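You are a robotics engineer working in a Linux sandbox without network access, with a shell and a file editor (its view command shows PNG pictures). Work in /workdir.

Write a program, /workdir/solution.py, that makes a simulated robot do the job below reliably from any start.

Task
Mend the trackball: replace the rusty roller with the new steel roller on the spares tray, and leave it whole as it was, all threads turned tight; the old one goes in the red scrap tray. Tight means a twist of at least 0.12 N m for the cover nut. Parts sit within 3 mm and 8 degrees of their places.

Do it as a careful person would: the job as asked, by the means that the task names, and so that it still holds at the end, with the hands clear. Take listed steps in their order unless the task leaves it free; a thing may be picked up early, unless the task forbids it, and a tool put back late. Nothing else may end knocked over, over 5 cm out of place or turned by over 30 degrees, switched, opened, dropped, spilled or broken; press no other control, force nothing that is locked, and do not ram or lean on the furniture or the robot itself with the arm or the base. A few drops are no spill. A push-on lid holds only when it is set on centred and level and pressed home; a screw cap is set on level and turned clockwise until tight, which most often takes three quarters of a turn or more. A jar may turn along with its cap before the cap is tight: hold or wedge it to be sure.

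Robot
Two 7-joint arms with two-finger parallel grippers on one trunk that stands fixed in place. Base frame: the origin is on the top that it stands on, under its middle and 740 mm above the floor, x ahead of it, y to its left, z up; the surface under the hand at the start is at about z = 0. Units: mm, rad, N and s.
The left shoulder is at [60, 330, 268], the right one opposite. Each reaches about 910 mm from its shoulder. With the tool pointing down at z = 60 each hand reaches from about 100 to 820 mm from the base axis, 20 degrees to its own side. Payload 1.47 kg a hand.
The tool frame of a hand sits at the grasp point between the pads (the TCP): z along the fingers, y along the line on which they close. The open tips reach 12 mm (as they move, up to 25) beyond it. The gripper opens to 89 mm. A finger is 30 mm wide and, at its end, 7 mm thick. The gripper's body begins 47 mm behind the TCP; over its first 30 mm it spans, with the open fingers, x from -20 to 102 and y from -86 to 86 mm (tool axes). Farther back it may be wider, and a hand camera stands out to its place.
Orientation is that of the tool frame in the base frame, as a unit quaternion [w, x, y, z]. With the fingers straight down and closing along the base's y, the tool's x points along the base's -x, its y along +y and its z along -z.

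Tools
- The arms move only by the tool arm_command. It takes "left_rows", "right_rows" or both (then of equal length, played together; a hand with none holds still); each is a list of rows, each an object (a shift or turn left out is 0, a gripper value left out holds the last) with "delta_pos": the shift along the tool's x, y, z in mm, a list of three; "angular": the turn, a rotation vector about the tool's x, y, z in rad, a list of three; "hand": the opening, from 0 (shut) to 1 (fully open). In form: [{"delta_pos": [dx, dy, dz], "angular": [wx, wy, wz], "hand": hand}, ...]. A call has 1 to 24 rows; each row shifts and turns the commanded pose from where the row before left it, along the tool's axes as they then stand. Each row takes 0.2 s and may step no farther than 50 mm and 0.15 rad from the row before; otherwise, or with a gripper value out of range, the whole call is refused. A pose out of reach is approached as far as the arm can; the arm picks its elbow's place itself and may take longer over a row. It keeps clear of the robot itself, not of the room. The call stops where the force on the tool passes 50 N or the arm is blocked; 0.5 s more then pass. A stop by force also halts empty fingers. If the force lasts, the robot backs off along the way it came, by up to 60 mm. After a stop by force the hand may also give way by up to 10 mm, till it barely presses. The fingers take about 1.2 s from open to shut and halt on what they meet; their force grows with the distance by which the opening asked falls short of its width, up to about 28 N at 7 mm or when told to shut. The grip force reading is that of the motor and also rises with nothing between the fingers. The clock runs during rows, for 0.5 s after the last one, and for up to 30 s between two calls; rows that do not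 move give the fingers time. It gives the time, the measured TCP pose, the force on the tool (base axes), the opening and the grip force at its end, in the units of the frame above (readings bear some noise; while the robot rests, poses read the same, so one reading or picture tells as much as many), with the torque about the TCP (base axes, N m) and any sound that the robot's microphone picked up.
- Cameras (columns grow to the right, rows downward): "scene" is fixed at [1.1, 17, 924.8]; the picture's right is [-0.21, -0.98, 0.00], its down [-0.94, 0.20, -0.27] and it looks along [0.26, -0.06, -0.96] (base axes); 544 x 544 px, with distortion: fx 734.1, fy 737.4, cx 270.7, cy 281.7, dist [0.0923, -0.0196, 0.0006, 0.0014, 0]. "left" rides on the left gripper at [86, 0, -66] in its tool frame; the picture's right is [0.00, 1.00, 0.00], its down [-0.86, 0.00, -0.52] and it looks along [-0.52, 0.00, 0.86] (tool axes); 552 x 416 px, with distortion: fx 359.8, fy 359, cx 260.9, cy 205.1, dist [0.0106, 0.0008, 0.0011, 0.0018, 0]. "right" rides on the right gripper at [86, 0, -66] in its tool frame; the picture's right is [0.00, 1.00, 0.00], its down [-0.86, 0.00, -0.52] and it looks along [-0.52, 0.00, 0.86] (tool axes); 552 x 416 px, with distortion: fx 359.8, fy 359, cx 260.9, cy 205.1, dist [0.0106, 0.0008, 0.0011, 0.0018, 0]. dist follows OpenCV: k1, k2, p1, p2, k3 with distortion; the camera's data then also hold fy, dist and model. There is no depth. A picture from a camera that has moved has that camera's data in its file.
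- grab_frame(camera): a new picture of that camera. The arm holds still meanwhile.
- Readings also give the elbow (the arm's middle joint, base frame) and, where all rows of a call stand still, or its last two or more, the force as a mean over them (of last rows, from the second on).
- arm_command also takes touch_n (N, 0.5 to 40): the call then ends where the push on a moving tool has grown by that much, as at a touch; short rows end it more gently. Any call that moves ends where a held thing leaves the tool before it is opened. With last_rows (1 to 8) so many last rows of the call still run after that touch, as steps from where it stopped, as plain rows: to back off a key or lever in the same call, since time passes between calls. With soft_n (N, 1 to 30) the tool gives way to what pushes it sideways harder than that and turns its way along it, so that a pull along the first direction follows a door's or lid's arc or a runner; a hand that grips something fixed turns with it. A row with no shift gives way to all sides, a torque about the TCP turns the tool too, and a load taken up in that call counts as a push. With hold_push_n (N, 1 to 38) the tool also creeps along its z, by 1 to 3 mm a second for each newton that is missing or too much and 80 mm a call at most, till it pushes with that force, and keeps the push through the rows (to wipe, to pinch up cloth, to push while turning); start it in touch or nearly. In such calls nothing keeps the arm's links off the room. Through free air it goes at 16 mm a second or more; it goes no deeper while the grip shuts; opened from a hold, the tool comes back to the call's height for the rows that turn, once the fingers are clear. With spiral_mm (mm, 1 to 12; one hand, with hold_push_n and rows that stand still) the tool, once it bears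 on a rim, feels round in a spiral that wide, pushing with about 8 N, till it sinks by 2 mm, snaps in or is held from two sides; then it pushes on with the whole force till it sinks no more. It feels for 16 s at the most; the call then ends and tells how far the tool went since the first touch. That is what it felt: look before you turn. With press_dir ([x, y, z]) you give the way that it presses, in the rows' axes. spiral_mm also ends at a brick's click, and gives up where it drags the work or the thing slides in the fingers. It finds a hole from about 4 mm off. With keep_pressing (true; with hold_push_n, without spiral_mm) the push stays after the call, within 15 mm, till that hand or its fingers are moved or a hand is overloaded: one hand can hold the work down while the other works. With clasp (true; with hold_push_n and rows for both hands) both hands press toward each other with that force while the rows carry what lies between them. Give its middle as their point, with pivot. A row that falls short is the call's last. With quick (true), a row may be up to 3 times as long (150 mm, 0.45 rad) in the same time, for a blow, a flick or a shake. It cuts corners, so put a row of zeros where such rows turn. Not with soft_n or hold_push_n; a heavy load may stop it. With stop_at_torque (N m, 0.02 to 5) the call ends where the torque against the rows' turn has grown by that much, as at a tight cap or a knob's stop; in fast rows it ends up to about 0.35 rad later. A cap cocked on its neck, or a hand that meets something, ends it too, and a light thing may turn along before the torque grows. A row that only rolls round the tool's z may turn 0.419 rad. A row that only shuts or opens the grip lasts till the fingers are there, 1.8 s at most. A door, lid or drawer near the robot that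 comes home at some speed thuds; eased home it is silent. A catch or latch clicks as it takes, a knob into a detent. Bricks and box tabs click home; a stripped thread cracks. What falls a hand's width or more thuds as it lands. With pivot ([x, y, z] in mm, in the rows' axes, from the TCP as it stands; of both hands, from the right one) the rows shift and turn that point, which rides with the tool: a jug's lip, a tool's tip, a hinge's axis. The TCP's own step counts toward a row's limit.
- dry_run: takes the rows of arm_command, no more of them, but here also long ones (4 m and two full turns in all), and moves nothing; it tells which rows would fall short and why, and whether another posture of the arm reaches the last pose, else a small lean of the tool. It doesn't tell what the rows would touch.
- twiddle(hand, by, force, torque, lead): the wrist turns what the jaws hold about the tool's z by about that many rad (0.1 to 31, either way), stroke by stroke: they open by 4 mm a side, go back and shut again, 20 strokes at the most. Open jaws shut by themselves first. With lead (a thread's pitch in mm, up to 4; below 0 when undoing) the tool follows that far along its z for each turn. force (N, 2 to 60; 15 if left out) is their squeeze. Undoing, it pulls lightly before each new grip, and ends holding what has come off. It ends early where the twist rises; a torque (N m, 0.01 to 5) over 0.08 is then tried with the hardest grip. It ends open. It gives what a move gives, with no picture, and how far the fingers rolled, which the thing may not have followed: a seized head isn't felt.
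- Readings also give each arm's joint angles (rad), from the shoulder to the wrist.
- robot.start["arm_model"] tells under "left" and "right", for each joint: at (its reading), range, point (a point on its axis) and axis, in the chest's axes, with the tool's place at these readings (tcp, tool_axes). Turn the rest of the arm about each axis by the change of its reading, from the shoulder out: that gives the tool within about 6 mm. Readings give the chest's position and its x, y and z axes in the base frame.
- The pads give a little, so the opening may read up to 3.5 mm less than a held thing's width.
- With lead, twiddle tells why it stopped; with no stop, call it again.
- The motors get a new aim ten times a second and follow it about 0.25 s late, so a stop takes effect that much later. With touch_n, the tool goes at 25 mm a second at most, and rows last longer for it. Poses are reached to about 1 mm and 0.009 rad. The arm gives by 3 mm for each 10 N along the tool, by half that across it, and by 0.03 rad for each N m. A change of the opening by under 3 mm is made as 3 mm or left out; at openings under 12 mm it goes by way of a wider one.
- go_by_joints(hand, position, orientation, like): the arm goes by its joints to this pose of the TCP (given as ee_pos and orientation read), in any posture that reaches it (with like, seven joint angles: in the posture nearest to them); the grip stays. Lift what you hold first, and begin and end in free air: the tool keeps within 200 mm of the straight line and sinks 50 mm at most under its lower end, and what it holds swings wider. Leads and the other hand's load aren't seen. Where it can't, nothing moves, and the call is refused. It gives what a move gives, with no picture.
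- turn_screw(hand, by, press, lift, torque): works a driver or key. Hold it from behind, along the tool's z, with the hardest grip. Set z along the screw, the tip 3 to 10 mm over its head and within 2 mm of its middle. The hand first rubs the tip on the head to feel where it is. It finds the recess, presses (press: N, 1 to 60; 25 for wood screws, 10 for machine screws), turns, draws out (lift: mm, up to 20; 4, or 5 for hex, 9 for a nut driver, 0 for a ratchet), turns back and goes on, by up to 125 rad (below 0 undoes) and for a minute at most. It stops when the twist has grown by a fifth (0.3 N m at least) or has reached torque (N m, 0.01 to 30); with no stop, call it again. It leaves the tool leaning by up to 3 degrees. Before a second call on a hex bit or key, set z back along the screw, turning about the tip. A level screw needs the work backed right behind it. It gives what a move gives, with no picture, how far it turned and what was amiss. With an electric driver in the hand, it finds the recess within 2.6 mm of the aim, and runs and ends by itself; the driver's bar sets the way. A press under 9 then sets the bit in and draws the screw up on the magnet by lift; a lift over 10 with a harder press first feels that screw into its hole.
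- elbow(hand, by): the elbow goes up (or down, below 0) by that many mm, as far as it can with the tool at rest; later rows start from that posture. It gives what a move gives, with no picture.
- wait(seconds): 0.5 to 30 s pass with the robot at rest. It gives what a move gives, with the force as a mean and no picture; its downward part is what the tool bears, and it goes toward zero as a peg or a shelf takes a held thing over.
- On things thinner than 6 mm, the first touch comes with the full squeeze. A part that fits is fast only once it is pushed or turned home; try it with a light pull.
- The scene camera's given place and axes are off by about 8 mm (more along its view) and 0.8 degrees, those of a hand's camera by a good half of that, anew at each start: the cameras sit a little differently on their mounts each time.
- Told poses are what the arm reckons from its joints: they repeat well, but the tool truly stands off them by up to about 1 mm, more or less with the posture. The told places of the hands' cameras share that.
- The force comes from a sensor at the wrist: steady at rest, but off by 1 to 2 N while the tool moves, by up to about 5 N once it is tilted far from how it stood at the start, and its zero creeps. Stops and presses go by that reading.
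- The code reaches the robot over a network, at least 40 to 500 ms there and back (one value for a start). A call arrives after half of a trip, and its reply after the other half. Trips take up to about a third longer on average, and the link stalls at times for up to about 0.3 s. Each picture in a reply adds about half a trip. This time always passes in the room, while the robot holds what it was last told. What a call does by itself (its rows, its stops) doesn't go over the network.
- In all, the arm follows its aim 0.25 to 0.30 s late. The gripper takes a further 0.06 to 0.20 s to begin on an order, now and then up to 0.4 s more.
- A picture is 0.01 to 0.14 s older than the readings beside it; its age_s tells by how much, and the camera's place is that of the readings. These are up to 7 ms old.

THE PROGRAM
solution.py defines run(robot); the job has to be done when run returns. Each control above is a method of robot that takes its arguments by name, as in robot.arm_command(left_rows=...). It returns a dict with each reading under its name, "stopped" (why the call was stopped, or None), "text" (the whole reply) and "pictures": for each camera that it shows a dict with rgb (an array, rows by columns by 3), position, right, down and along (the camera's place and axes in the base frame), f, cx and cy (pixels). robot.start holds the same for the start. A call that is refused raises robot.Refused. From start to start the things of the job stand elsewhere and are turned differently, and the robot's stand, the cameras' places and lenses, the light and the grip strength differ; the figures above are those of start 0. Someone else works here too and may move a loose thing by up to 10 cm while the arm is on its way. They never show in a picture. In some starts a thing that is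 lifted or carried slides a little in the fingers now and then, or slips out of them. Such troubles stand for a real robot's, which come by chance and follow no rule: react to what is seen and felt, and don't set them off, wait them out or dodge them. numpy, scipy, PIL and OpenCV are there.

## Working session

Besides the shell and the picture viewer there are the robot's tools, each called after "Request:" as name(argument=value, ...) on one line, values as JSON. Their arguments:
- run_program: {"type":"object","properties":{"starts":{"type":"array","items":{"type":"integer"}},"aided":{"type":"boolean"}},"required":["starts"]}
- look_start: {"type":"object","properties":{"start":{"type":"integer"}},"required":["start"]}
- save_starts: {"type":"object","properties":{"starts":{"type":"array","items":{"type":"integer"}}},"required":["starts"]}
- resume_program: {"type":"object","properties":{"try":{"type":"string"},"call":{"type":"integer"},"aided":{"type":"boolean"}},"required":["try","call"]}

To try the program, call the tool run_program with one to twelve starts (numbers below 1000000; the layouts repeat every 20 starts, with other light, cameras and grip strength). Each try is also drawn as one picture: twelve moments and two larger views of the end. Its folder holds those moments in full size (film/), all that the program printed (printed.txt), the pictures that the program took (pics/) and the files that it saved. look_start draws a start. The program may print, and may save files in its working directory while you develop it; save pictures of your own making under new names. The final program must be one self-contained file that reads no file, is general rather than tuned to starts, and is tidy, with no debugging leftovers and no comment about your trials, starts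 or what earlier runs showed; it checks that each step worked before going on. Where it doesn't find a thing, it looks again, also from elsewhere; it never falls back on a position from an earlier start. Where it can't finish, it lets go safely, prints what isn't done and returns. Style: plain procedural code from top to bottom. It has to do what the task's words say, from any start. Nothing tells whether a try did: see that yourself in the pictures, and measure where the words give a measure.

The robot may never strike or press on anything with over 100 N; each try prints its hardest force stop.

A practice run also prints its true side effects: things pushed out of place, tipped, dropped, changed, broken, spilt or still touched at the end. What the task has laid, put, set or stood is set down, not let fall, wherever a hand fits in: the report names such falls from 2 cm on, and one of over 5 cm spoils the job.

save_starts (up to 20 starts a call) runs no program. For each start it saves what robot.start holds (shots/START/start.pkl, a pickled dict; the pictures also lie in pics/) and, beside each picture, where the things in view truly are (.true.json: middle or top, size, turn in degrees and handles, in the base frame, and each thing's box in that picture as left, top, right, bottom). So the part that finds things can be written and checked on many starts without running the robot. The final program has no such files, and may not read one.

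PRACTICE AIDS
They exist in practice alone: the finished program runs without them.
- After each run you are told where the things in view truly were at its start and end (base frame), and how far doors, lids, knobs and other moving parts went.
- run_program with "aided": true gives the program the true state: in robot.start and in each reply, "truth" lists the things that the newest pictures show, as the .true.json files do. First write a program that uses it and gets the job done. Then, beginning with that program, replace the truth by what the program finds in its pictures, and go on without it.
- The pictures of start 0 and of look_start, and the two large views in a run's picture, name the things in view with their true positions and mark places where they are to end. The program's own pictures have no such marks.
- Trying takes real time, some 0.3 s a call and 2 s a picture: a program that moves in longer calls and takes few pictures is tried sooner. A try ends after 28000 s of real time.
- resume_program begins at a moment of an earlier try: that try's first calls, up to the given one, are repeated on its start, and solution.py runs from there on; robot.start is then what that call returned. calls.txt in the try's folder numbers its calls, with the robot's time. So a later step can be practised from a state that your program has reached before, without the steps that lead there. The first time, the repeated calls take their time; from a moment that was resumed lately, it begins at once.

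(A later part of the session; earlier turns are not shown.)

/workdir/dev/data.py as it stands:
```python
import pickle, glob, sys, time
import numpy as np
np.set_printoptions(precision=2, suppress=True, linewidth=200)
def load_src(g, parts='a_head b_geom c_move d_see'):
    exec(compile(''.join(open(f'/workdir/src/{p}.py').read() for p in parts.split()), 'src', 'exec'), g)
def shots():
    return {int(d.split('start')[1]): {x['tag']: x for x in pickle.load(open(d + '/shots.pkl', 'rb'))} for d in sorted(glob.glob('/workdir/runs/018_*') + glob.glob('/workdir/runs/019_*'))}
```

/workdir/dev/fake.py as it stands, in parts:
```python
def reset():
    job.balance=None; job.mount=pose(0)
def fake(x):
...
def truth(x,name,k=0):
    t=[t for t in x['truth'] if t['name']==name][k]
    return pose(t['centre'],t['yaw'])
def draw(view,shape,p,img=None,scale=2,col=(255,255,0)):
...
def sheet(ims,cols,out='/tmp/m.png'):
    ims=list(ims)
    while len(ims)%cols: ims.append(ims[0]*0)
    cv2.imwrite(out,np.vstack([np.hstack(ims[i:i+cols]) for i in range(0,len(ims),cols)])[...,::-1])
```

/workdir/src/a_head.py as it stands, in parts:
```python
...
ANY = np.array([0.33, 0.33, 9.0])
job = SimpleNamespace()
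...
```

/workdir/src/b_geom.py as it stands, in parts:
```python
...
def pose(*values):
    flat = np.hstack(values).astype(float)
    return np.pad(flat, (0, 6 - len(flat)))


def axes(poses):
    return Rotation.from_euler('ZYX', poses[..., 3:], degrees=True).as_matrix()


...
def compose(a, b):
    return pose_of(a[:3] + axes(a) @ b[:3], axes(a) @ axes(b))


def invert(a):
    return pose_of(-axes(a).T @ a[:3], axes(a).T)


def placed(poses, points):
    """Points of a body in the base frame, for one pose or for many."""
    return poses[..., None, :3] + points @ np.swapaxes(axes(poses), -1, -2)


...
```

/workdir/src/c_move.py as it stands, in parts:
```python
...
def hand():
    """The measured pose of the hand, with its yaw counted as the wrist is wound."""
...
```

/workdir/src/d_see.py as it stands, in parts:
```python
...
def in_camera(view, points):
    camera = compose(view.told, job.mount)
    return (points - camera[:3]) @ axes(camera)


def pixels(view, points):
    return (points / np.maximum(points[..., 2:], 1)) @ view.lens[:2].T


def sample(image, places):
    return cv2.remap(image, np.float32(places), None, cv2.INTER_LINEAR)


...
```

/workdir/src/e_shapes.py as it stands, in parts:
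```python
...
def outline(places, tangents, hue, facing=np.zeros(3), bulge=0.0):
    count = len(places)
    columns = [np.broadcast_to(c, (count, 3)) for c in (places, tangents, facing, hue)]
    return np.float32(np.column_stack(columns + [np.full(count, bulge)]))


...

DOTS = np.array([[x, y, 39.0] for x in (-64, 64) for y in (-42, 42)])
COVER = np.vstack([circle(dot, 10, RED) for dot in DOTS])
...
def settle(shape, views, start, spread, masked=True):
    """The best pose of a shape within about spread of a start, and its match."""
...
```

View /tmp/m.png

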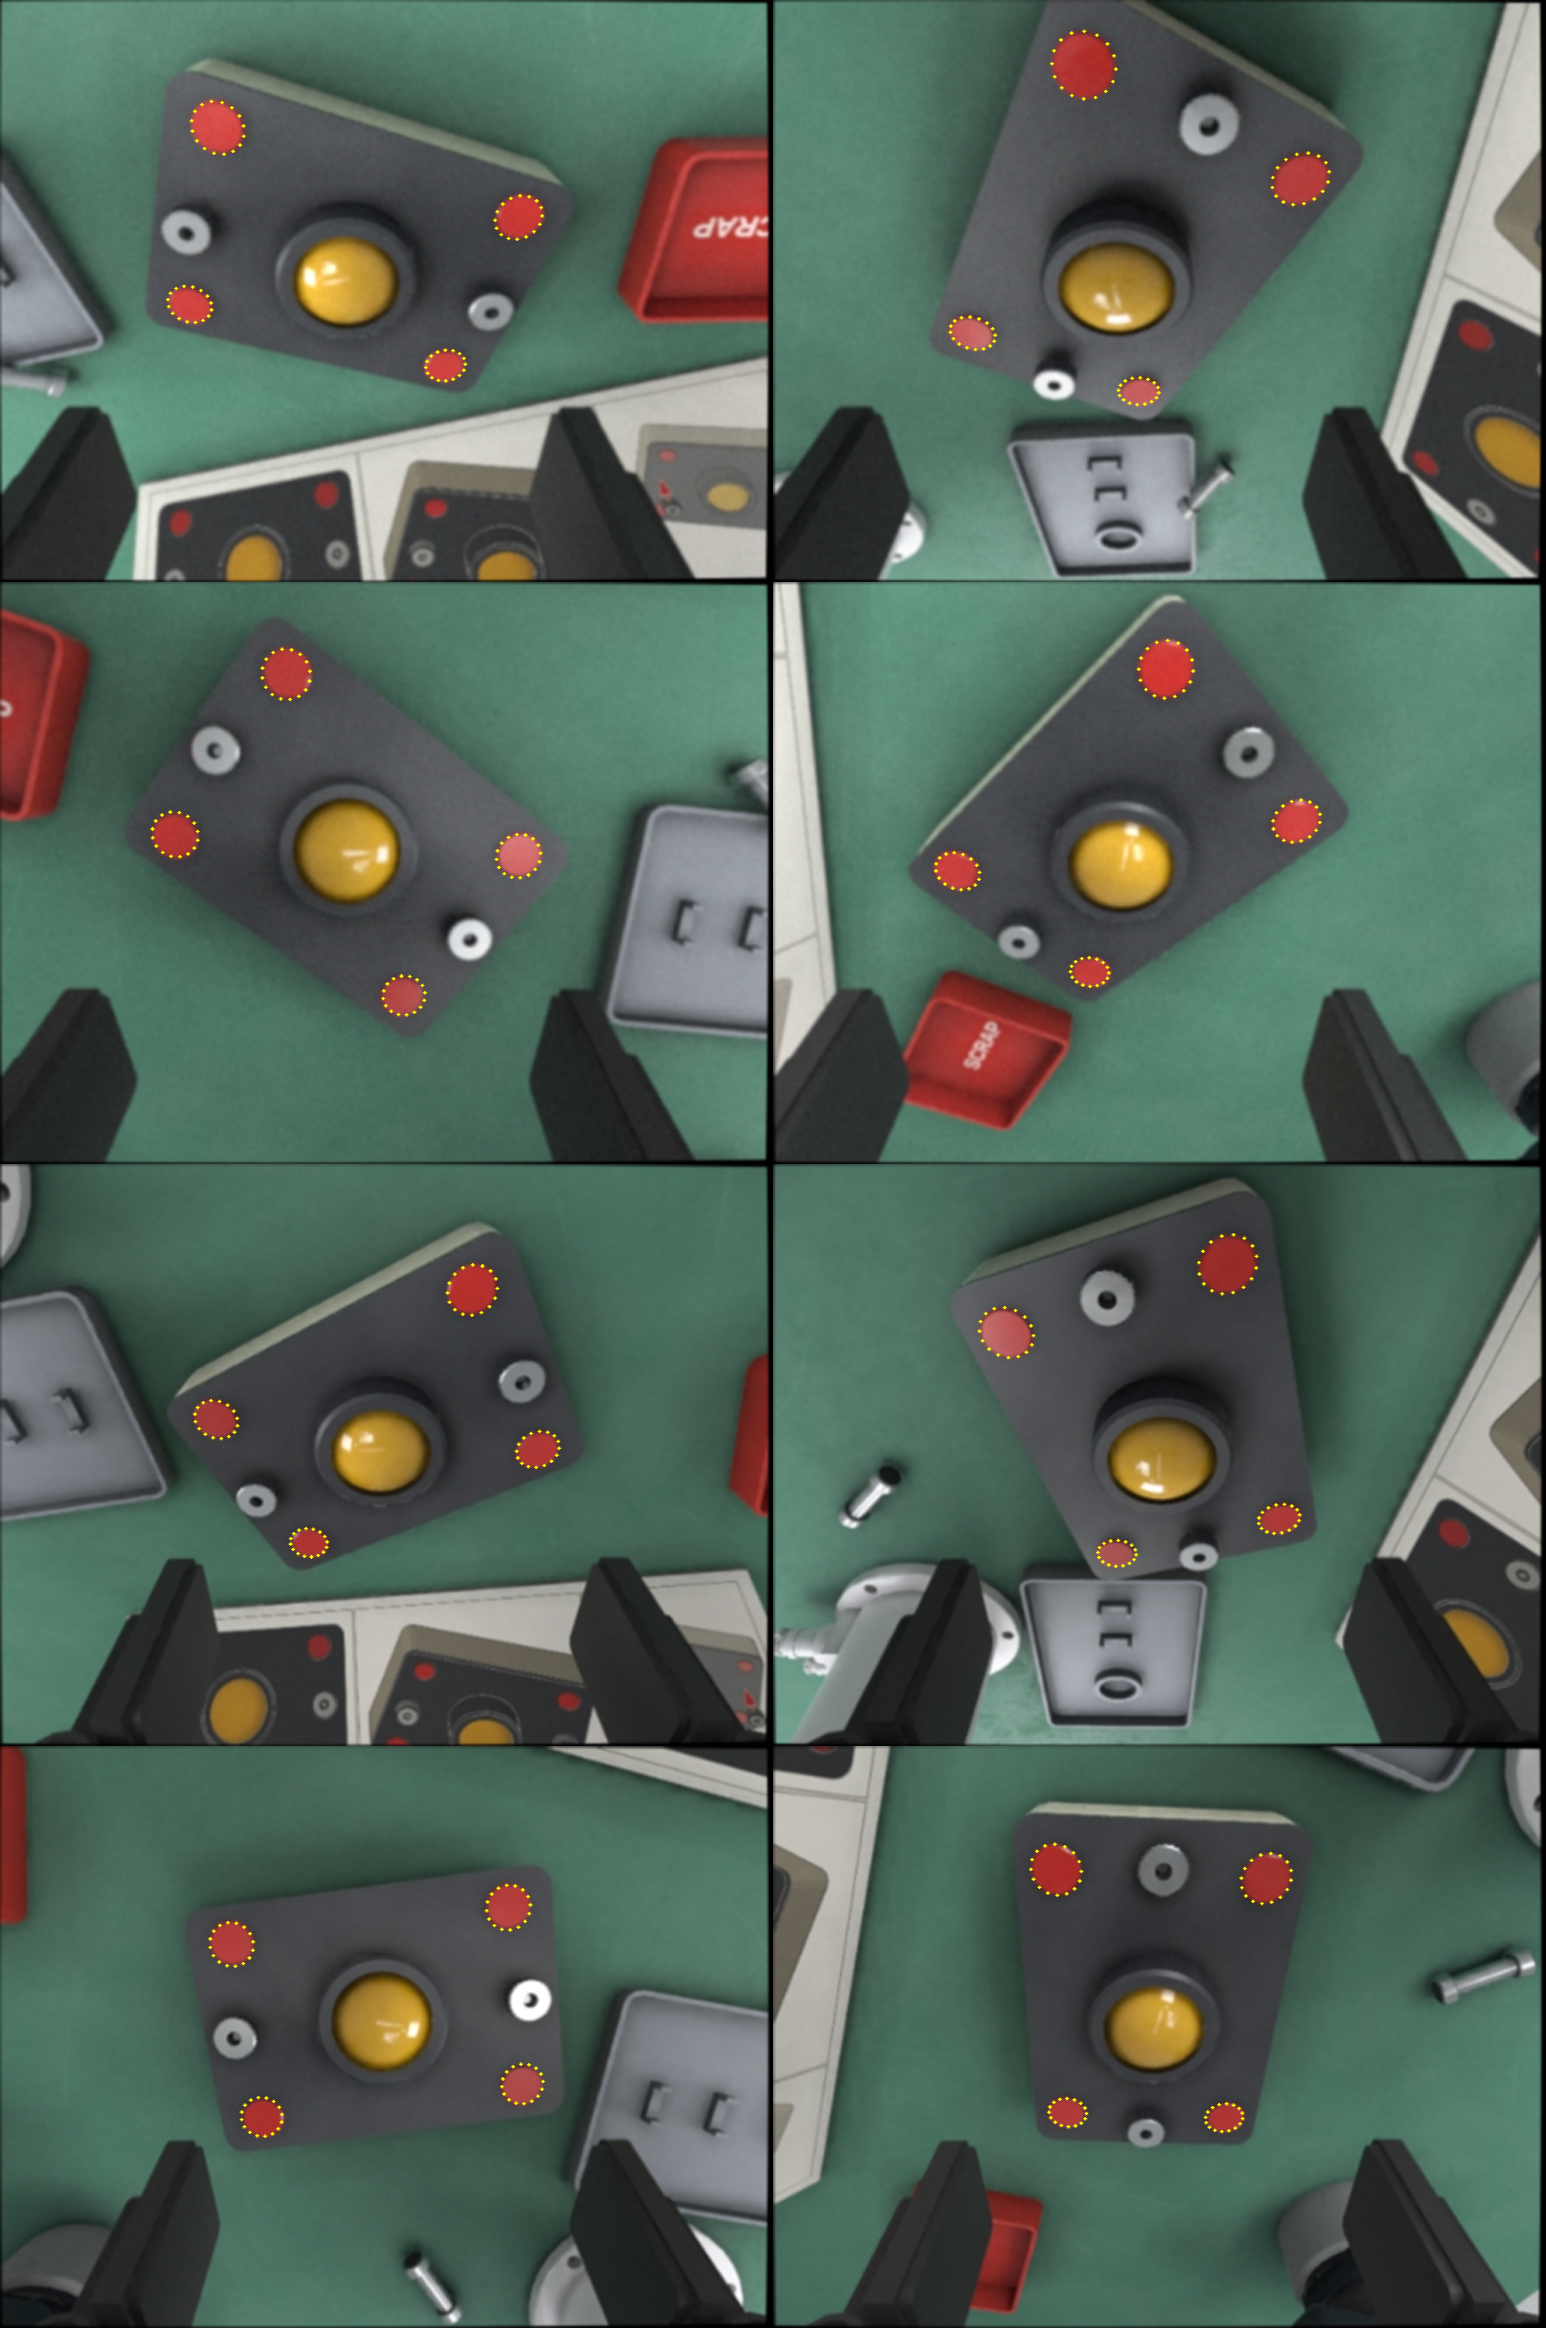

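```bash
cd /workdir && sed -i 's/for y in (-42, 42)/for y in (-43, 43)/' src/e_shapes.py && cat > /tmp/t4.py <<'E'
import sys; sys.path.insert(0,'/workdir/dev')
from data import *
load_src(globals(),'a_head b_geom c_move d_see e_shapes')
exec(open('/workdir/dev/fake.py').read())
D=shots()
def calib(views, start):
    seen=[]
    for v in views:
        p,q=settle(COVER,[v],start,[8,8,6,4,1,1]); p,q=settle(COVER,[v],p,[1,1,1,.5,.5,.5])
        u=pixels(v,in_camera(v,placed(p,DOTS)))
        ok=sample(v.clear,u[None])[0]>0.99
        if q>0.6 and ok.sum()>=3: seen.append((v,u,ok))
    def res(x):
        job.mount=x[:6]
        return np.concatenate([(pixels(v,in_camera(v,placed(pose(x[6:9],x[9]),DOTS)))-u)[ok].ravel() for v,u,ok in seen]+[[x[8]]])
    f=least_squares(res,np.r_[np.zeros(6),start[:4]],loss='soft_l1',f_scale=0.5)
    job.mount=f.x[:6]
    return f.x, np.sqrt((f.fun**2).mean())
def fingers(v,h):
    # dark mask -> inner edges of the pads and the tips, as places in the hand frame
    cam=compose(invert(h),compose(v.told,job.mount)); R=axes(cam)
    out=[]
    for side in (-1,1):
        # the tip's front edge (x=15,z=-13), sampled across at y = 44.5+3.5
        xs=np.arange(8,22,0.05); P=np.stack([xs,np.full_like(xs,side*48),np.full_like(xs,-13)],1)
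        g=sample(v.rgb,pixels(v,(P-cam[:3])@R)[None])[0,:,1]; g=(g-g[:20].mean())/(g[-20:].mean()-g[:20].mean())
        out.append(xs[np.argmax(g>0.5)])
        ys=np.arange(38,50,0.05); P=np.stack([np.full_like(ys,0),side*ys,np.full_like(ys,-13)],1)
        g=sample(v.rgb,pixels(v,(P-cam[:3])@R)[None])[0,:,1]; g=(g-g[:20].mean())/(g[-20:].mean()-g[:20].mean())
        out.append(ys[np.argmax(g>0.5)])
    return out
A={}; M={}
for s,S in D.items():
    reset(); fake(S['s0'])
    T=truth(S['c1'],'trackball cover'); T[2]=0
    V={t:fake(x) for t,x in S.items()}
    for name,tags in dict(all='c0 c1 c2 c3 s0 s1 s2 s3',c4='c0 c1 c2 c3',c3='c0 c2 c3 s0 s1 s2').items():
        job.mount=pose(0)
        x,rms=calib([V[t] for t in tags.split()],T)
        F=np.median([fingers(V[t],S[t]['hand']) for t in V],0)
        r=[(F[0]+F[2])/2,(F[1]-F[3])/2,(F[1]+F[3])/2]
        A.setdefault(name,[]).append(r)
        if name=='all': print(s,x[:6],x[6:]-T[:4],round(rms,2),np.array(r)); M[s]=x
for n in A: print(n,np.mean(A[n],0),np.std(A[n],0))
pickle.dump(M,open('/workdir/dev/mounts.pkl','wb'))
E
python /tmp/t4.py
```

```text
20 [-1.07 -0.02  1.66  0.31  0.63  0.26] [-0.66  0.69  0.04  0.39] 0.19 [13.4  -0.77 45.52]
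21 [-1.08  0.4  -4.13 -0.02  0.04  0.23] [ 1.25 -0.64 -0.24 -0.29] 0.2 [13.6   1.25 45.1 ]
22 [-4.69 -3.95 -5.    0.32  0.5   0.31] [ 1.59  0.42  0.02 -0.21] 0.17 [13.43  0.02 45.27]
23 [ 1.66  3.79 -0.72 -0.44  0.37 -0.33] [ 1.3   0.53  0.38 -0.34] 0.28 [13.1  -0.37 45.42]
24 [ -1.25   0.79 -10.75  -0.17  -0.53   0.64] [-0.75  1.55  0.23 -0.05] 0.17 [12.98 -0.95 45.4 ]
25 [ 6.06 -3.43  3.03 -0.14  0.52 -0.54] [ 0.43  1.33 -0.45 -0.45] 0.23 [13.15 -0.6  45.  ]
26 [-0.15  1.26  1.44  0.16 -0.08 -0.13] [ 0.58 -0.65  0.01 -0.38] 0.19 [12.5   0.67 45.62]
27 [ 2.98  3.29  4.79  0.31 -0.02  0.24] [-2.13 -0.35  0.09  0.24] 0.19 [11.5  -0.6  45.85]
28 [-1.22  0.82  0.11 -0.05  0.03 -0.21] [ 0.4  -0.63  0.06  0.3 ] 0.15 [13.25  0.22 45.42]
29 [ 0.17  1.48  0.69 -0.44  0.34 -0.4 ] [-0.99 -0.29 -0.12  0.42] 0.2 [11.03 -0.42 45.47]
30 [-2.2   0.18 -2.23  0.11  0.29 -0.6 ] [-0.88  0.51 -0.22  0.39] 0.16 [13.13 -0.57 45.57]
31 [ 5.9   2.4  -1.66  0.2   0.07 -0.15] [ 0.66 -2.53  0.02 -0.21] 0.2 [13.13  0.42 45.72]
32 [ 3.8   3.44 -3.4   0.16  0.1   0.21] [-1.49 -0.58 -0.21 -0.05] 0.19 [11.75 -0.52 45.67]
33 [ -6.84  -2.48 -12.55   0.33  -0.16   0.12] [ 2.01 -0.99  0.13 -0.47] 0.18 [13.68  0.77 45.17]
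34 [-1.74  2.25 11.39 -0.29  0.2   0.17] [-1.37  0.58 -0.2   0.12] 0.14 [11.6  -1.   45.85]
35 [-0.83  0.3   4.11  0.2  -0.35 -0.45] [-0.7  -1.48 -0.42  0.33] 0.28 [12.43  0.42 45.47]
36 [ 0.23 -1.53 -0.82 -0.18 -0.36 -0.52] [-1.2  -0.41 -0.22  0.28] 0.16 [11.78 -0.25 45.95]
37 [ 0.05 -0.17 -1.28 -0.06  0.66  0.53] [ 0.63  0.14  0.64 -0.15] 0.45 [11.9  -0.65 45.45]
38 [-2.11  1.85 -6.14 -0.68 -0.07 -0.26] [-1.23  1.72 -0.09  0.34] 0.17 [12.65 -0.82 44.82]
39 [ 4.99 -2.78 -0.09  0.16  0.14  0.15] [-1.07  0.53 -0.09 -0.34] 0.19 [11.95 -1.07 45.32]
all [12.6  -0.24 45.46] [0.78 0.65 0.28]
c4 [12.68 -0.21 45.46] [0.93 0.65 0.3 ]
c3 [12.57 -0.23 45.46] [0.88 0.71 0.38]
```

```bash
cd /workdir && cat > /tmp/t5.py <<'E'
import sys; sys.path.insert(0,'/workdir/dev')
from data import *
load_src(globals(),'a_head b_geom c_move d_see e_shapes')
exec(open('/workdir/dev/fake.py').read())
D=shots(); M=pickle.load(open('dev/mounts.pkl','rb'))
rel=[]
for s,S in D.items():
    reset()
    for t,x in S.items():
        v=fake(x); r=compose(invert(x['hand']),v.told); rel.append(np.r_[r[:3],Rotation.from_matrix(axes(r)).as_rotvec(degrees=True),x['gap']])
rel=np.array(rel); print(rel.mean(0),rel.std(0),np.abs(rel-rel.mean(0)).max(0))
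def line(a,b,hue,n=8):
    a,b=np.array(a,float),np.array(b,float); return outline(np.linspace(a,b,n),(b-a)/np.linalg.norm(b-a),hue)
F=np.vstack([line(np.array(a)*[1,s,1],np.array(b)*[1,s,1],ANY) for s in(-1,1) for a,b in [((12.6,46.5,-13),(12.6,51,-13)),((10,45.5,-13),(-11,45.5,-13)),((-14.5,45,-8),(-14.5,45,20)),((14,53,-8),(14,56,10))]])
ims=[]
for s in (26,35,22,31):
    reset(); x=D[s]['s1']; v=fake(x); job.mount=M[s][:6]
    im=draw(v,F,x['hand'],scale=4); im[...,0]=np.where(cv2.resize(v.clear,None,fx=4,fy=4)<0.5,np.minimum(im[...,0].astype(int)+40,255),im[...,0]); im=np.uint8(255*(im/255)**0.7)
    ims.append(np.hstack([im[1000:,:800],im[1000:,1400:2200]]))
sheet(ims[:3],1)
E
python /tmp/t5.py
```

```text
[  86.26    0.17   65.72  109.7  -109.69  -30.55   88.83] [0.98 1.   0.44 0.09 0.09 0.1  0.06] [2.04 2.   2.02 0.29 0.25 0.34 0.17]
```

View /tmp/m.png

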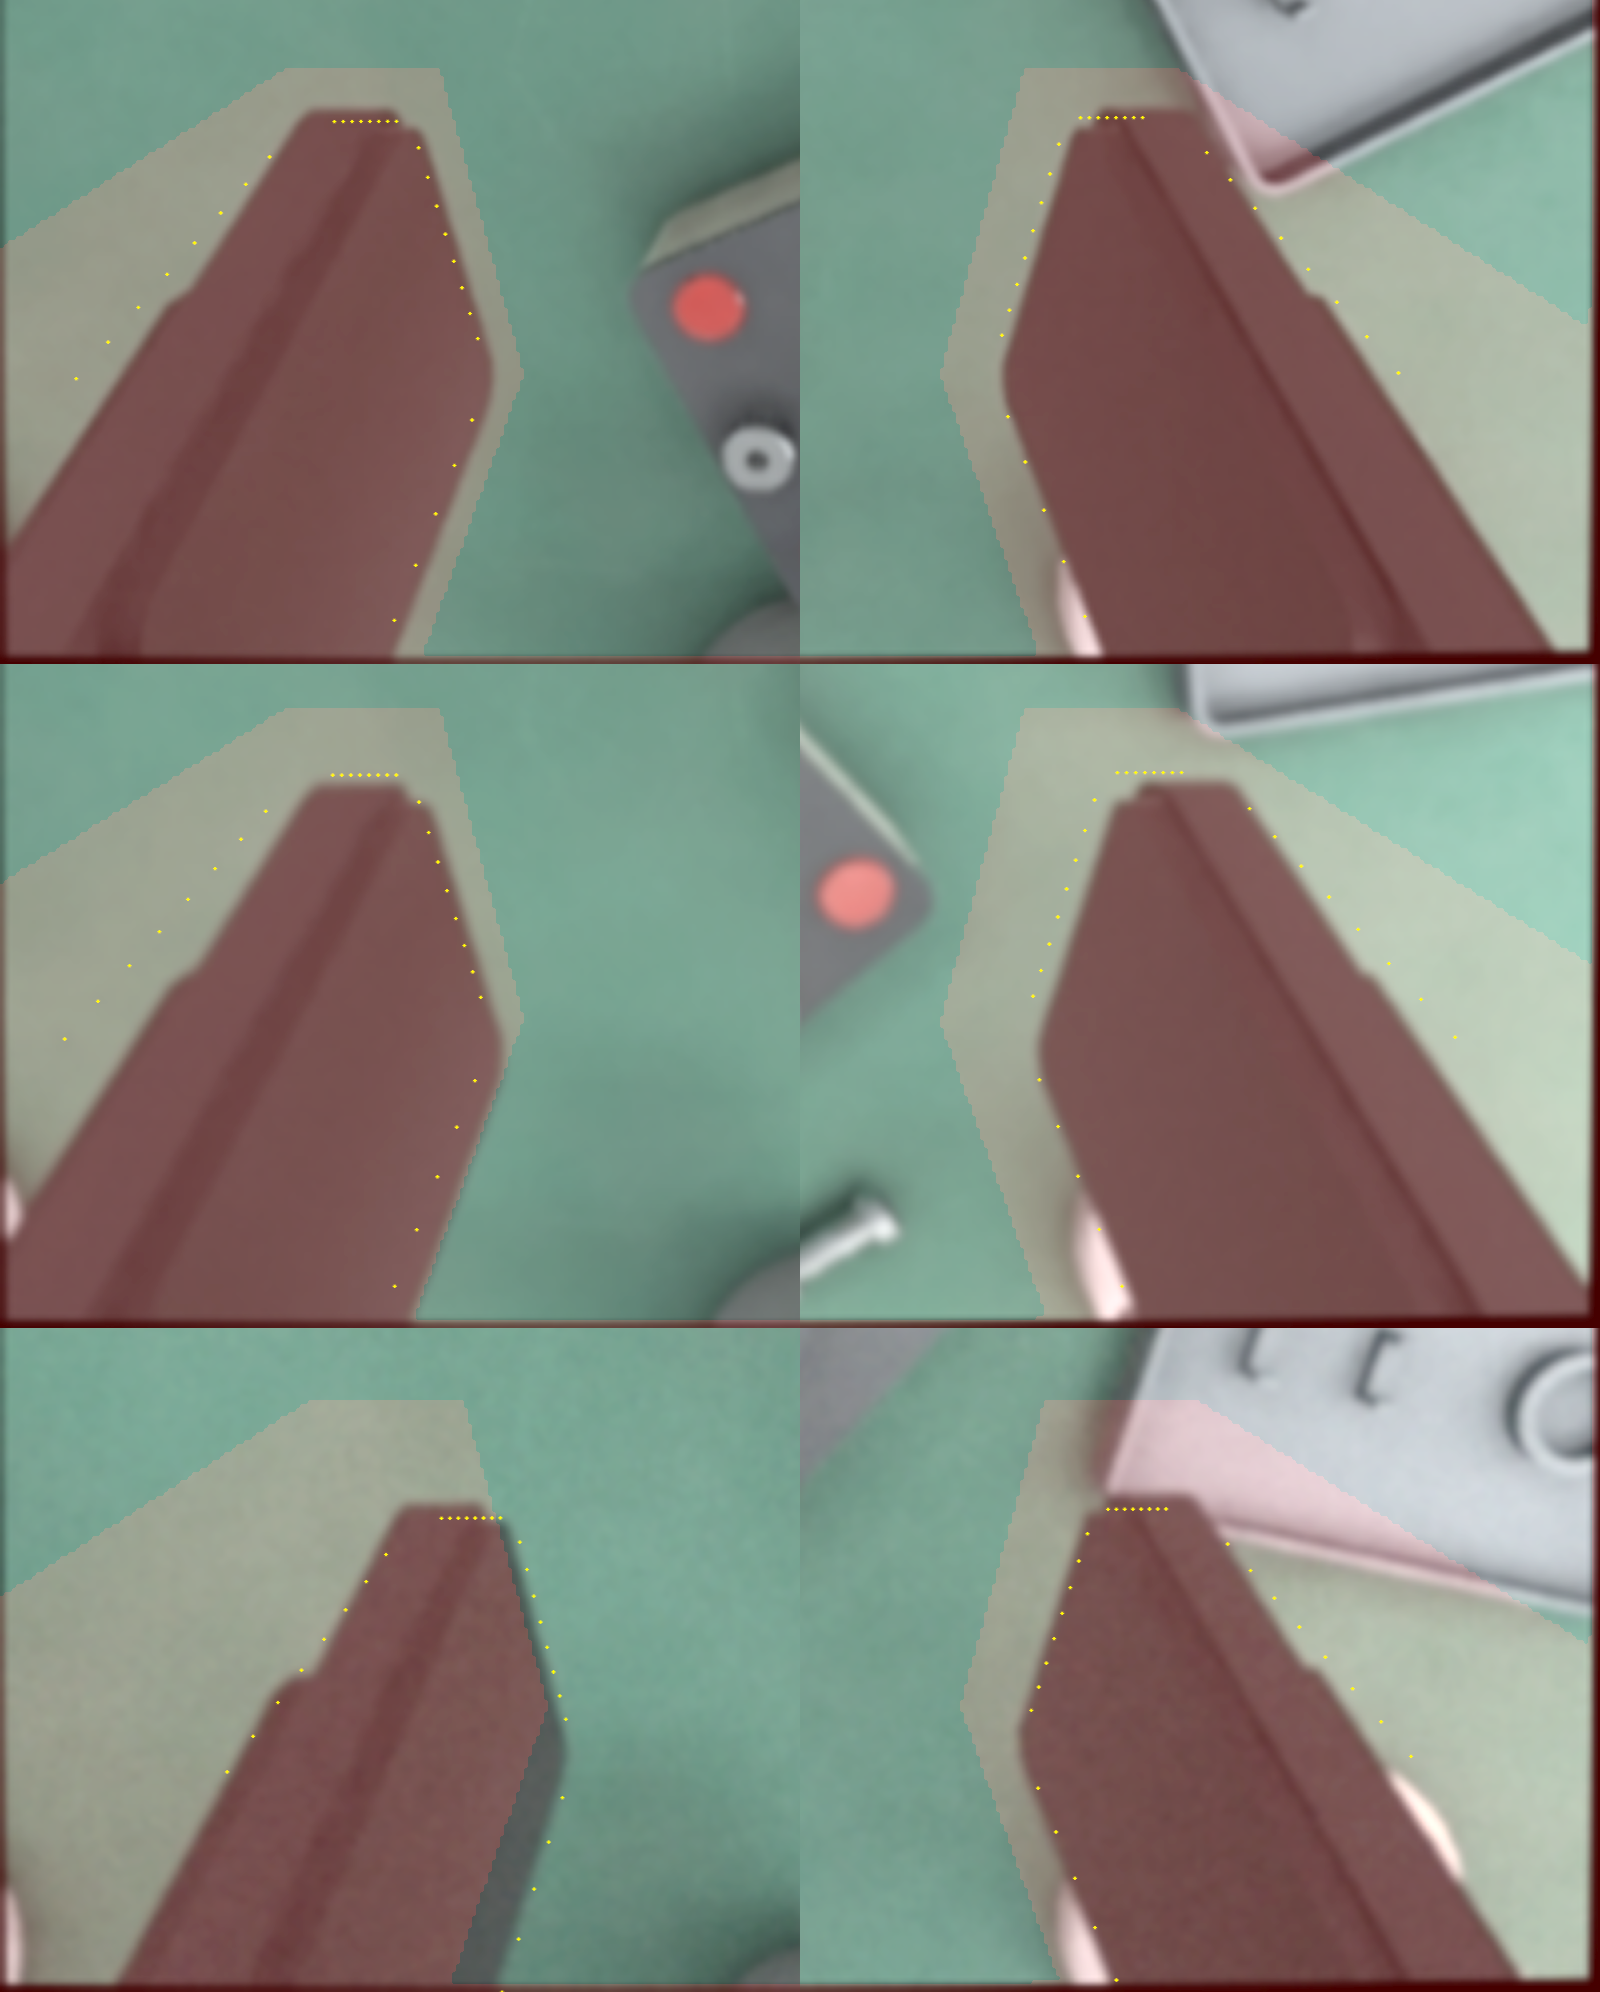

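```bash
cd /workdir && cat > /tmp/t6.py <<'E'
import sys; sys.path.insert(0,'/workdir/dev')
from data import *
load_src(globals(),'a_head b_geom c_move d_see e_shapes')
exec(open('/workdir/dev/fake.py').read())
D=shots(); M=pickle.load(open('dev/mounts.pkl','rb'))
for s in (20,22,27,33,34):
    S=D[s]; print(s, M[s][6:9]-truth(S['c1'],'trackball cover')[:3])
    for t,x in S.items():
        p=x['pic']; h=x['hand']; d=np.array(p['position'])-placed(h,np.array([[86,0,66.]]))[0]
        print('  ',t,h,'base',d,'hand',d@axes(h))
for s in range(20):
    st=pickle.load(open(f'shots/{s}/start.pkl','rb')); job.now=st; h=hand(); p=st['pictures']['right']
    print(s,np.array(p['position'])-placed(h,np.array([[86,0,66.]]))[0],end=';')
E
python /tmp/t6.py
```

```text
20 [ -0.66   0.69 -45.96]
   s0 [330.2  130.7  320.7   -0.16 -19.7    0.26] base [-0.22  0.57 -0.12] hand [-0.25  0.57 -0.04]
   s1 [330.1  -70.5  319.7    0.16 -20.04  -0.26] base [-0.18  1.23 -0.07] hand [-0.19  1.23  0.  ]
   s2 [ 330.1  -270.    319.7     0.24  -20.04   -0.04] base [-0.18  1.21  0.33] hand [-0.05  1.21  0.37]
   s3 [ 200.6  -168.5   320.7    69.95  -10.19    0.15] base [-0.18  0.72 -0.27] hand [ 0.55  0.41 -0.38]
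   c0 [226.2  -94.   174.7  170.94   0.24   0.1 ] base [-1.12  0.7  -0.04] hand [ 1.22 -0.52 -0.04]
   c1 [248.   -74.2  156.4   91.06   4.78   0.13] base [-1.06  1.31 -0.3 ] hand [ 1.35  1.03 -0.19]
   c2 [ 222.4  -101.7   174.4    11.07  -20.25    0.  ] base [-0.57  0.9   0.01] hand [-0.35  0.99  0.15]
   c3 [ 256.1  -118.3   174.4   -69.06    0.03   -0.16] base [-0.81  0.89  0.14] hand [-1.12 -0.44  0.14]
   r0 [ 113.3  -171.3    91.6    25.53   15.3     0.05] base [-0.3   1.   -0.36] hand [ 0.25  1.03 -0.31]
   r1 [  87.2  -167.5    91.3   145.35   15.27   -0.07] base [-1.1   1.01 -0.22] hand [ 1.49 -0.21  0.18]
   t [319.5   83.5  141.2   57.86  -9.96  -0.  ] base [-0.68  0.94 -0.18] hand [ 0.4   1.08 -0.25]
22 [  1.59   0.42 -45.98]
   s0 [330.3  130.3  320.1    0.22 -19.92   0.08] base [ 1.34  0.17 -0.16] hand [ 1.2   0.16 -0.6 ]
   s1 [329.6  -71.6  319.9   -0.38 -20.04   0.18] base [1.52 0.9  0.03] hand [ 1.43  0.91 -0.49]
   s2 [ 330.5  -269.7   320.8     0.26  -20.17   -0.16] base [1.23 0.95 0.1 ] hand [ 1.19  0.94 -0.33]
   s3 [ 200.2  -168.8   320.     69.91   -9.73   -0.09] base [ 1.01  0.14 -0.19] hand [ 0.44 -0.9  -0.27]
   c0 [ 254.7  -126.6   174.6   162.28    0.08   -0.24] base [0.29 0.27 0.12] hand [-0.2  -0.34  0.12]
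   c1 [ 280.8  -111.7   156.7    82.05    5.05    0.14] base [0.9  0.43 0.02] hand [ 0.55 -0.83  0.07]
   c2 [ 251.   -135.2   174.1     1.84  -19.93    0.14] base [ 1.47  0.09 -0.26] hand [ 1.29  0.05 -0.74]
   c3 [ 281.2  -155.1   175.    -77.66   -0.07   -0.09] base [ 1.54 -0.09 -0.11] hand [ 0.42  1.48 -0.11]
   r0 [ 341.1  -287.5    89.9   -44.76   -9.95    0.25] base [ 1.35  0.02 -0.17] hand [ 0.91  0.96 -0.33]
   r1 [ 344.4  -318.6    90.     55.5    -9.7    -0.05] base [1.23 0.77 0.16] hand [ 1.34 -0.57 -0.07]
   t [360.3  114.9  141.6   55.92 -10.06  -0.14] base [1.34 0.32 0.1 ] hand [ 1.02 -0.94 -0.08]
27 [ -2.13  -0.35 -45.91]
   s0 [329.6  129.7  319.7   -0.1  -20.04  -0.1 ] base [-1.18  0.19  0.13] hand [-1.07  0.18  0.53]
   s1 [330.7  -70.   319.9    0.08 -19.81   0.22] base [-0.24 -0.23 -0.24] hand [-0.31 -0.23 -0.14]
   s2 [ 329.6  -270.6   319.4     0.46  -19.92    0.04] base [-0.76  0.17 -0.06] hand [-0.73  0.18  0.21]
   s3 [ 201.2  -168.4   320.7    69.59  -10.05   -0.42] base [-1.17 -0.03 -0.2 ] hand [-0.47  1.08 -0.11]
   c0 [ 165.2  -103.3   174.4   180.8    -0.34   -0.23] base [-1.41 -0.23 -0.31] hand [ 1.41  0.22 -0.32]
   c1 [183.4  -80.3  156.2  100.32   5.2    0.14] base [-1.75  0.63 -0.34] hand [ 0.96  1.6  -0.26]
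   c2 [ 163.3  -112.3   174.7    20.73  -20.1    -0.17] base [-0.75 -0.04 -0.44] hand [-0.82  0.23 -0.16]
   c3 [ 200.5  -122.1   174.5   -59.18    0.27    0.24] base [-1.18 -0.44  0.01] hand [-0.23 -1.24  0.01]
   r0 [ 326.6  -192.3    90.    -25.82  -10.01   -0.53] base [-1.08 -0.16 -0.14] hand [-0.91 -0.61  0.01]
   r1 [ 340.   -221.3    89.5    74.41  -10.24    0.01] base [-1.11  0.19 -0.14] hand [-0.14  1.12 -0.11]
   t [311.2  103.5  141.8   59.89  -9.87  -0.12] base [-0.92  0.02 -0.46] hand [-0.51  0.8  -0.37]
33 [  2.01  -0.99 -45.87]
   s0 [330.5  130.6  320.9    0.   -20.04   0.  ] base [ 1.62 -0.6  -1.67] hand [ 0.95 -0.6  -2.12]
   s1 [328.6  -70.3  319.1    0.12 -19.92  -0.02] base [ 1.94 -0.45 -1.46] hand [ 1.32 -0.45 -2.03]
   s2 [ 329.4  -270.4   318.8    -0.38  -20.04    0.18] base [ 1.82 -0.   -1.47] hand [ 1.21  0.   -2.  ]
   s3 [ 200.2  -170.1   320.9    69.9    -9.89   -0.06] base [ 1.75 -0.54 -1.59] hand [-0.18 -1.83 -1.59]
   c0 [ 191.5  -135.5   174.6   171.28    0.11   -0.01] base [ 1.74 -0.45 -1.33] hand [-1.78  0.18 -1.33]
   c1 [ 211.8  -115.5   155.8    91.4     4.78    0.46] base [ 1.29 -0.58 -1.41] hand [-0.49 -1.29 -1.44]
   c2 [ 187.8  -144.2   174.4    11.63  -20.34   -0.45] base [ 1.99 -0.74 -1.78] hand [ 1.07 -1.11 -2.3 ]
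   c3 [ 220.9  -159.1   175.5   -68.65    0.44   -0.16] base [ 1.23 -0.1  -1.33] hand [ 0.55  1.12 -1.33]
   r0 [  60.4  -191.7    90.3    62.98   14.99   -0.26] base [ 0.98 -0.45 -1.12] hand [ 0.33 -1.07 -1.07]
   r1 [  44.6  -191.8    90.8   123.23   15.07   -0.17] base [ 1.87 -0.71 -0.98] hand [-1.31 -1.17 -1.37]
   t [256.3  107.3  140.8   65.81 -10.03   0.07] base [ 1.53 -0.33 -1.87] hand [-0.01 -1.53 -1.89]
34 [ -1.37   0.58 -46.2 ]
   s0 [330.5  130.5  319.7   -0.04 -19.81   0.24] base [-1.44  0.12 -0.44] hand [-1.51  0.12  0.08]
   s1 [329.1  -71.   321.2    0.14 -19.92  -0.14] base [-1.46  1.39 -0.45] hand [-1.53  1.4   0.07]
   s2 [ 329.5  -269.5   320.6    -0.1   -20.04   -0.1 ] base [-1.08  0.49 -0.47] hand [-1.18  0.48 -0.07]
   s3 [ 200.8  -170.1   319.8    69.95  -10.03    0.13] base [-1.52  0.69 -0.37] hand [ 0.06  1.67 -0.39]
   c0 [ 134.5  -111.7   174.3   186.77    0.33    0.25] base [-1.89  0.19 -0.3 ] hand [ 1.86 -0.42 -0.29]
   c1 [150.2  -87.7  155.8  106.36   4.72   0.19] base [-1.94  0.79 -0.5 ] hand [ 1.34  1.63 -0.39]
   c2 [ 131.6  -120.8   174.6    26.57  -20.1    -0.13] base [-1.08  0.78 -0.13] hand [-0.63  1.19  0.09]
   c3 [ 169.3  -126.6   175.1   -53.49    0.2    -0.1 ] base [-1.1   0.24 -0.19] hand [-0.85 -0.74 -0.2 ]
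   r0 [ 311.   -120.5    90.    -12.9   -10.29   -0.11] base [-1.22  0.34 -0.2 ] hand [-1.28  0.06  0.03]
   r1 [ 330.9  -145.8    90.2    86.98   -9.89    0.1 ] base [-1.78  1.23 -0.3 ] hand [ 1.07  1.84 -0.49]
   t [339.2   69.6  141.9   54.88  -9.96   0.  ] base [-1.67  0.55 -1.08] hand [-0.69  1.68 -0.97]
0 [0.53 0.   0.27];1 [-1.7   0.57 -0.4 ];2 [ 0.1  -1.49 -0.2 ];3 [-0.27  1.54 -0.33];4 [-1.1  0.6 -0.9];5 [-1.6  0.   0. ];6 [-0.1   1.14 -0.3 ];7 [ 0.33  0.97 -0.53];8 [-1.6 -0.2 -0.2];9 [-1.03  1.1  -0.47];10 [-0.8  0.8 -0.1];11 [-1.9  0.5 -0.2];12 [-1.4  0.6 -0.3];13 [-1.3 -1.2 -0.5];14 [-1.4   0.43 -0.3 ];15 [-0.8  -1.53 -0.3 ];16 [-0.8  -1.03  0.  ];17 [-1.7  -0.43 -0.3 ];18 [-0.3  1.3 -0.5];19 [-1.7  0.1 -0.1];
```

```bash
cd /workdir && sed -e "s/^    V={t:fake(x) for t,x in S.items()}/    V={t:fake(x) for t,x in S.items()}\n    for t,v in V.items():\n        if MODE==1: v.told[:3]=S[t]['hand'][:3]+axes(v.told)@NOM\n        if MODE==2: v.told=compose(S[t]['hand'],pose_of([86,0,66],RN))/" -e "s/^D=shots()/D=shots(); MODE=int(sys.argv[1]); RN=Rotation.from_rotvec([109.7,-109.7,-30.55],degrees=True).as_matrix(); NOM=RN.T@[86,0,66]/" -e "s/^pickle.dump.*/print(RN, NOM); pickle.dump(M,open(f'\/workdir\/dev\/mounts{MODE}.pkl','wb'))/" /tmp/t4.py > /tmp/t7.py; python /tmp/t7.py 1 > /tmp/o1 & python /tmp/t7.py 2 > /tmp/o2; wait; cat /tmp/o1; cut -c1-200 /tmp/o2 | awk '{print $0}' | tail -14
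```

```text
20 [-1.11  0.31  1.43  0.33  0.61  0.41] [ 0.2  -0.3  -0.05  0.38] 0.24 [13.05  0.   45.8 ]
21 [-0.83 -0.33 -4.06 -0.02 -0.04  0.15] [ 0.93  0.82 -0.26 -0.3 ] 0.28 [14.55  0.42 45.02]
22 [-4.46 -4.62 -5.08  0.35  0.39  0.24] [ 0.44  0.29  0.   -0.28] 0.12 [13.    0.25 45.65]
23 [ 1.63  3.33 -0.77 -0.45  0.34 -0.31] [ 0.31 -0.03  0.42 -0.35] 0.28 [12.78 -0.05 45.65]
24 [ -1.42   0.35 -10.61  -0.1   -0.47   0.65] [ 0.14  0.49  0.19 -0.1 ] 0.14 [13.5   0.02 45.52]
25 [ 6.15 -3.15  2.28 -0.17  0.51 -0.48] [-0.21 -0.1   0.35 -0.43] 0.19 [12.28 -0.15 46.1 ]
26 [-0.01  1.07  1.02  0.17 -0.09 -0.15] [-0.28  0.12  0.59 -0.38] 0.21 [12.35 -0.07 45.97]
27 [2.8  2.82 4.85 0.21 0.02 0.25] [-0.91 -0.28  0.09  0.33] 0.38 [12.75 -0.27 45.82]
28 [-0.82  0.71  0.01 -0.11 -0.07 -0.16] [-0.53 -0.31  0.06  0.33] 0.19 [12.65  0.1  45.7 ]
29 [ 0.57  0.85  0.53 -0.38  0.26 -0.44] [ 0.33 -0.13  0.03  0.33] 0.15 [12.5   0.35 45.9 ]
30 [-2.64 -0.07 -2.74  0.02  0.37 -0.6 ] [-0.65 -0.63  0.13  0.5 ] 0.29 [12.75 -0.17 45.77]
31 [ 6.23  2.5  -2.16  0.2   0.02 -0.08] [ 0.36 -1.33  0.42 -0.22] 0.18 [12.8  -0.25 45.95]
32 [ 3.32  3.28 -3.43  0.26  0.18  0.23] [-0.51  0.29 -0.08 -0.13] 0.15 [13.05 -0.4  45.55]
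33 [ -6.74  -3.02 -11.11   0.37  -0.16   0.13] [ 0.58 -0.57  0.07 -0.5 ] 0.22 [13.4  0.  45.3]
34 [-1.84  1.34 11.5  -0.18  0.14  0.08] [ 0.07  0.14 -0.14  0.01] 0.13 [13.28 -0.07 45.72]
35 [-1.2  -0.11  4.15  0.29 -0.26 -0.46] [ 0.17 -0.68 -0.38  0.27] 0.26 [13.15  0.05 45.7 ]
36 [ 0.2  -2.   -0.59 -0.17 -0.36 -0.52] [ 0.42 -0.58 -0.25  0.28] 0.16 [13.18  0.02 45.67]
37 [-0.18 -1.08 -0.9  -0.03  0.71  0.45] [-0.35 -0.87  0.33 -0.16] 0.38 [12.4  -0.42 45.92]
38 [-1.96  1.13 -6.07 -0.72 -0.13 -0.3 ] [-0.06  0.49 -0.11  0.36] 0.21 [13.85  0.2  45.2 ]
39 [ 5.04 -2.84 -0.34  0.15  0.13  0.19] [ 0.44 -0.17  0.21 -0.33] 0.13 [12.78  0.02 45.77]
all [13.   -0.02 45.69] [0.53 0.22 0.26]
c4 [13.16 -0.01 45.66] [0.5  0.21 0.25]
c3 [12.97  0.04 45.68] [0.61 0.26 0.33]
[[ 0.   -0.86 -0.52]
 [-1.    0.   -0.  ]
 [ 0.    0.52 -0.86]] [   0.01  -39.49 -100.96]
32 [ 3.65  3.23 -3.49  0.26  0.11  0.2 ] [-0.21  0.17  0.11 -0.23] 0.26 [13.05 -0.22 45.57]
33 [ -6.1   -2.87 -11.47   0.24  -0.31   0.13] [ 0.71 -0.57  0.36 -0.44] 0.25 [13.13  0.32 45.47]
34 [-2.28  1.49 11.31 -0.2   0.24  0.11] [-0.07  0.12  0.05  0.11] 0.19 [13.08 -0.3  45.85]
35 [-1.61  0.05  4.05  0.2  -0.18 -0.44] [-0.09 -0.77 -0.18  0.33] 0.26 [12.95 -0.07 45.82]
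36 [ 0.27 -1.65 -0.78 -0.18 -0.38 -0.48] [ 0.44 -0.65 -0.08  0.29] 0.21 [12.75  0.02 45.82]
37 [-0.62 -0.61 -1.14 -0.21  0.82  0.53] [-0.34 -0.84  0.57 -0.07] 0.32 [11.3  -0.55 46.1 ]
38 [-2.66  1.52 -6.18 -0.72  0.03 -0.23] [0.07 0.62 0.09 0.34] 0.28 [13.53 -0.1  45.3 ]
39 [ 4.5  -2.4  -0.92  0.11  0.25  0.24] [ 0.17 -0.2   0.76 -0.27] 0.18 [11.93 -0.3  46.2 ]
all [12.69 -0.13 45.81] [0.71 0.2  0.3 ]
c4 [12.96  0.01 45.76] [0.58 0.24 0.26]
c3 [12.69 -0.08 45.8 ] [0.71 0.26 0.3 ]
[[ 0.   -0.86 -0.52]
 [-1.    0.   -0.  ]
 [ 0.    0.52 -0.86]] [   0.01  -39.49 -100.96]
```

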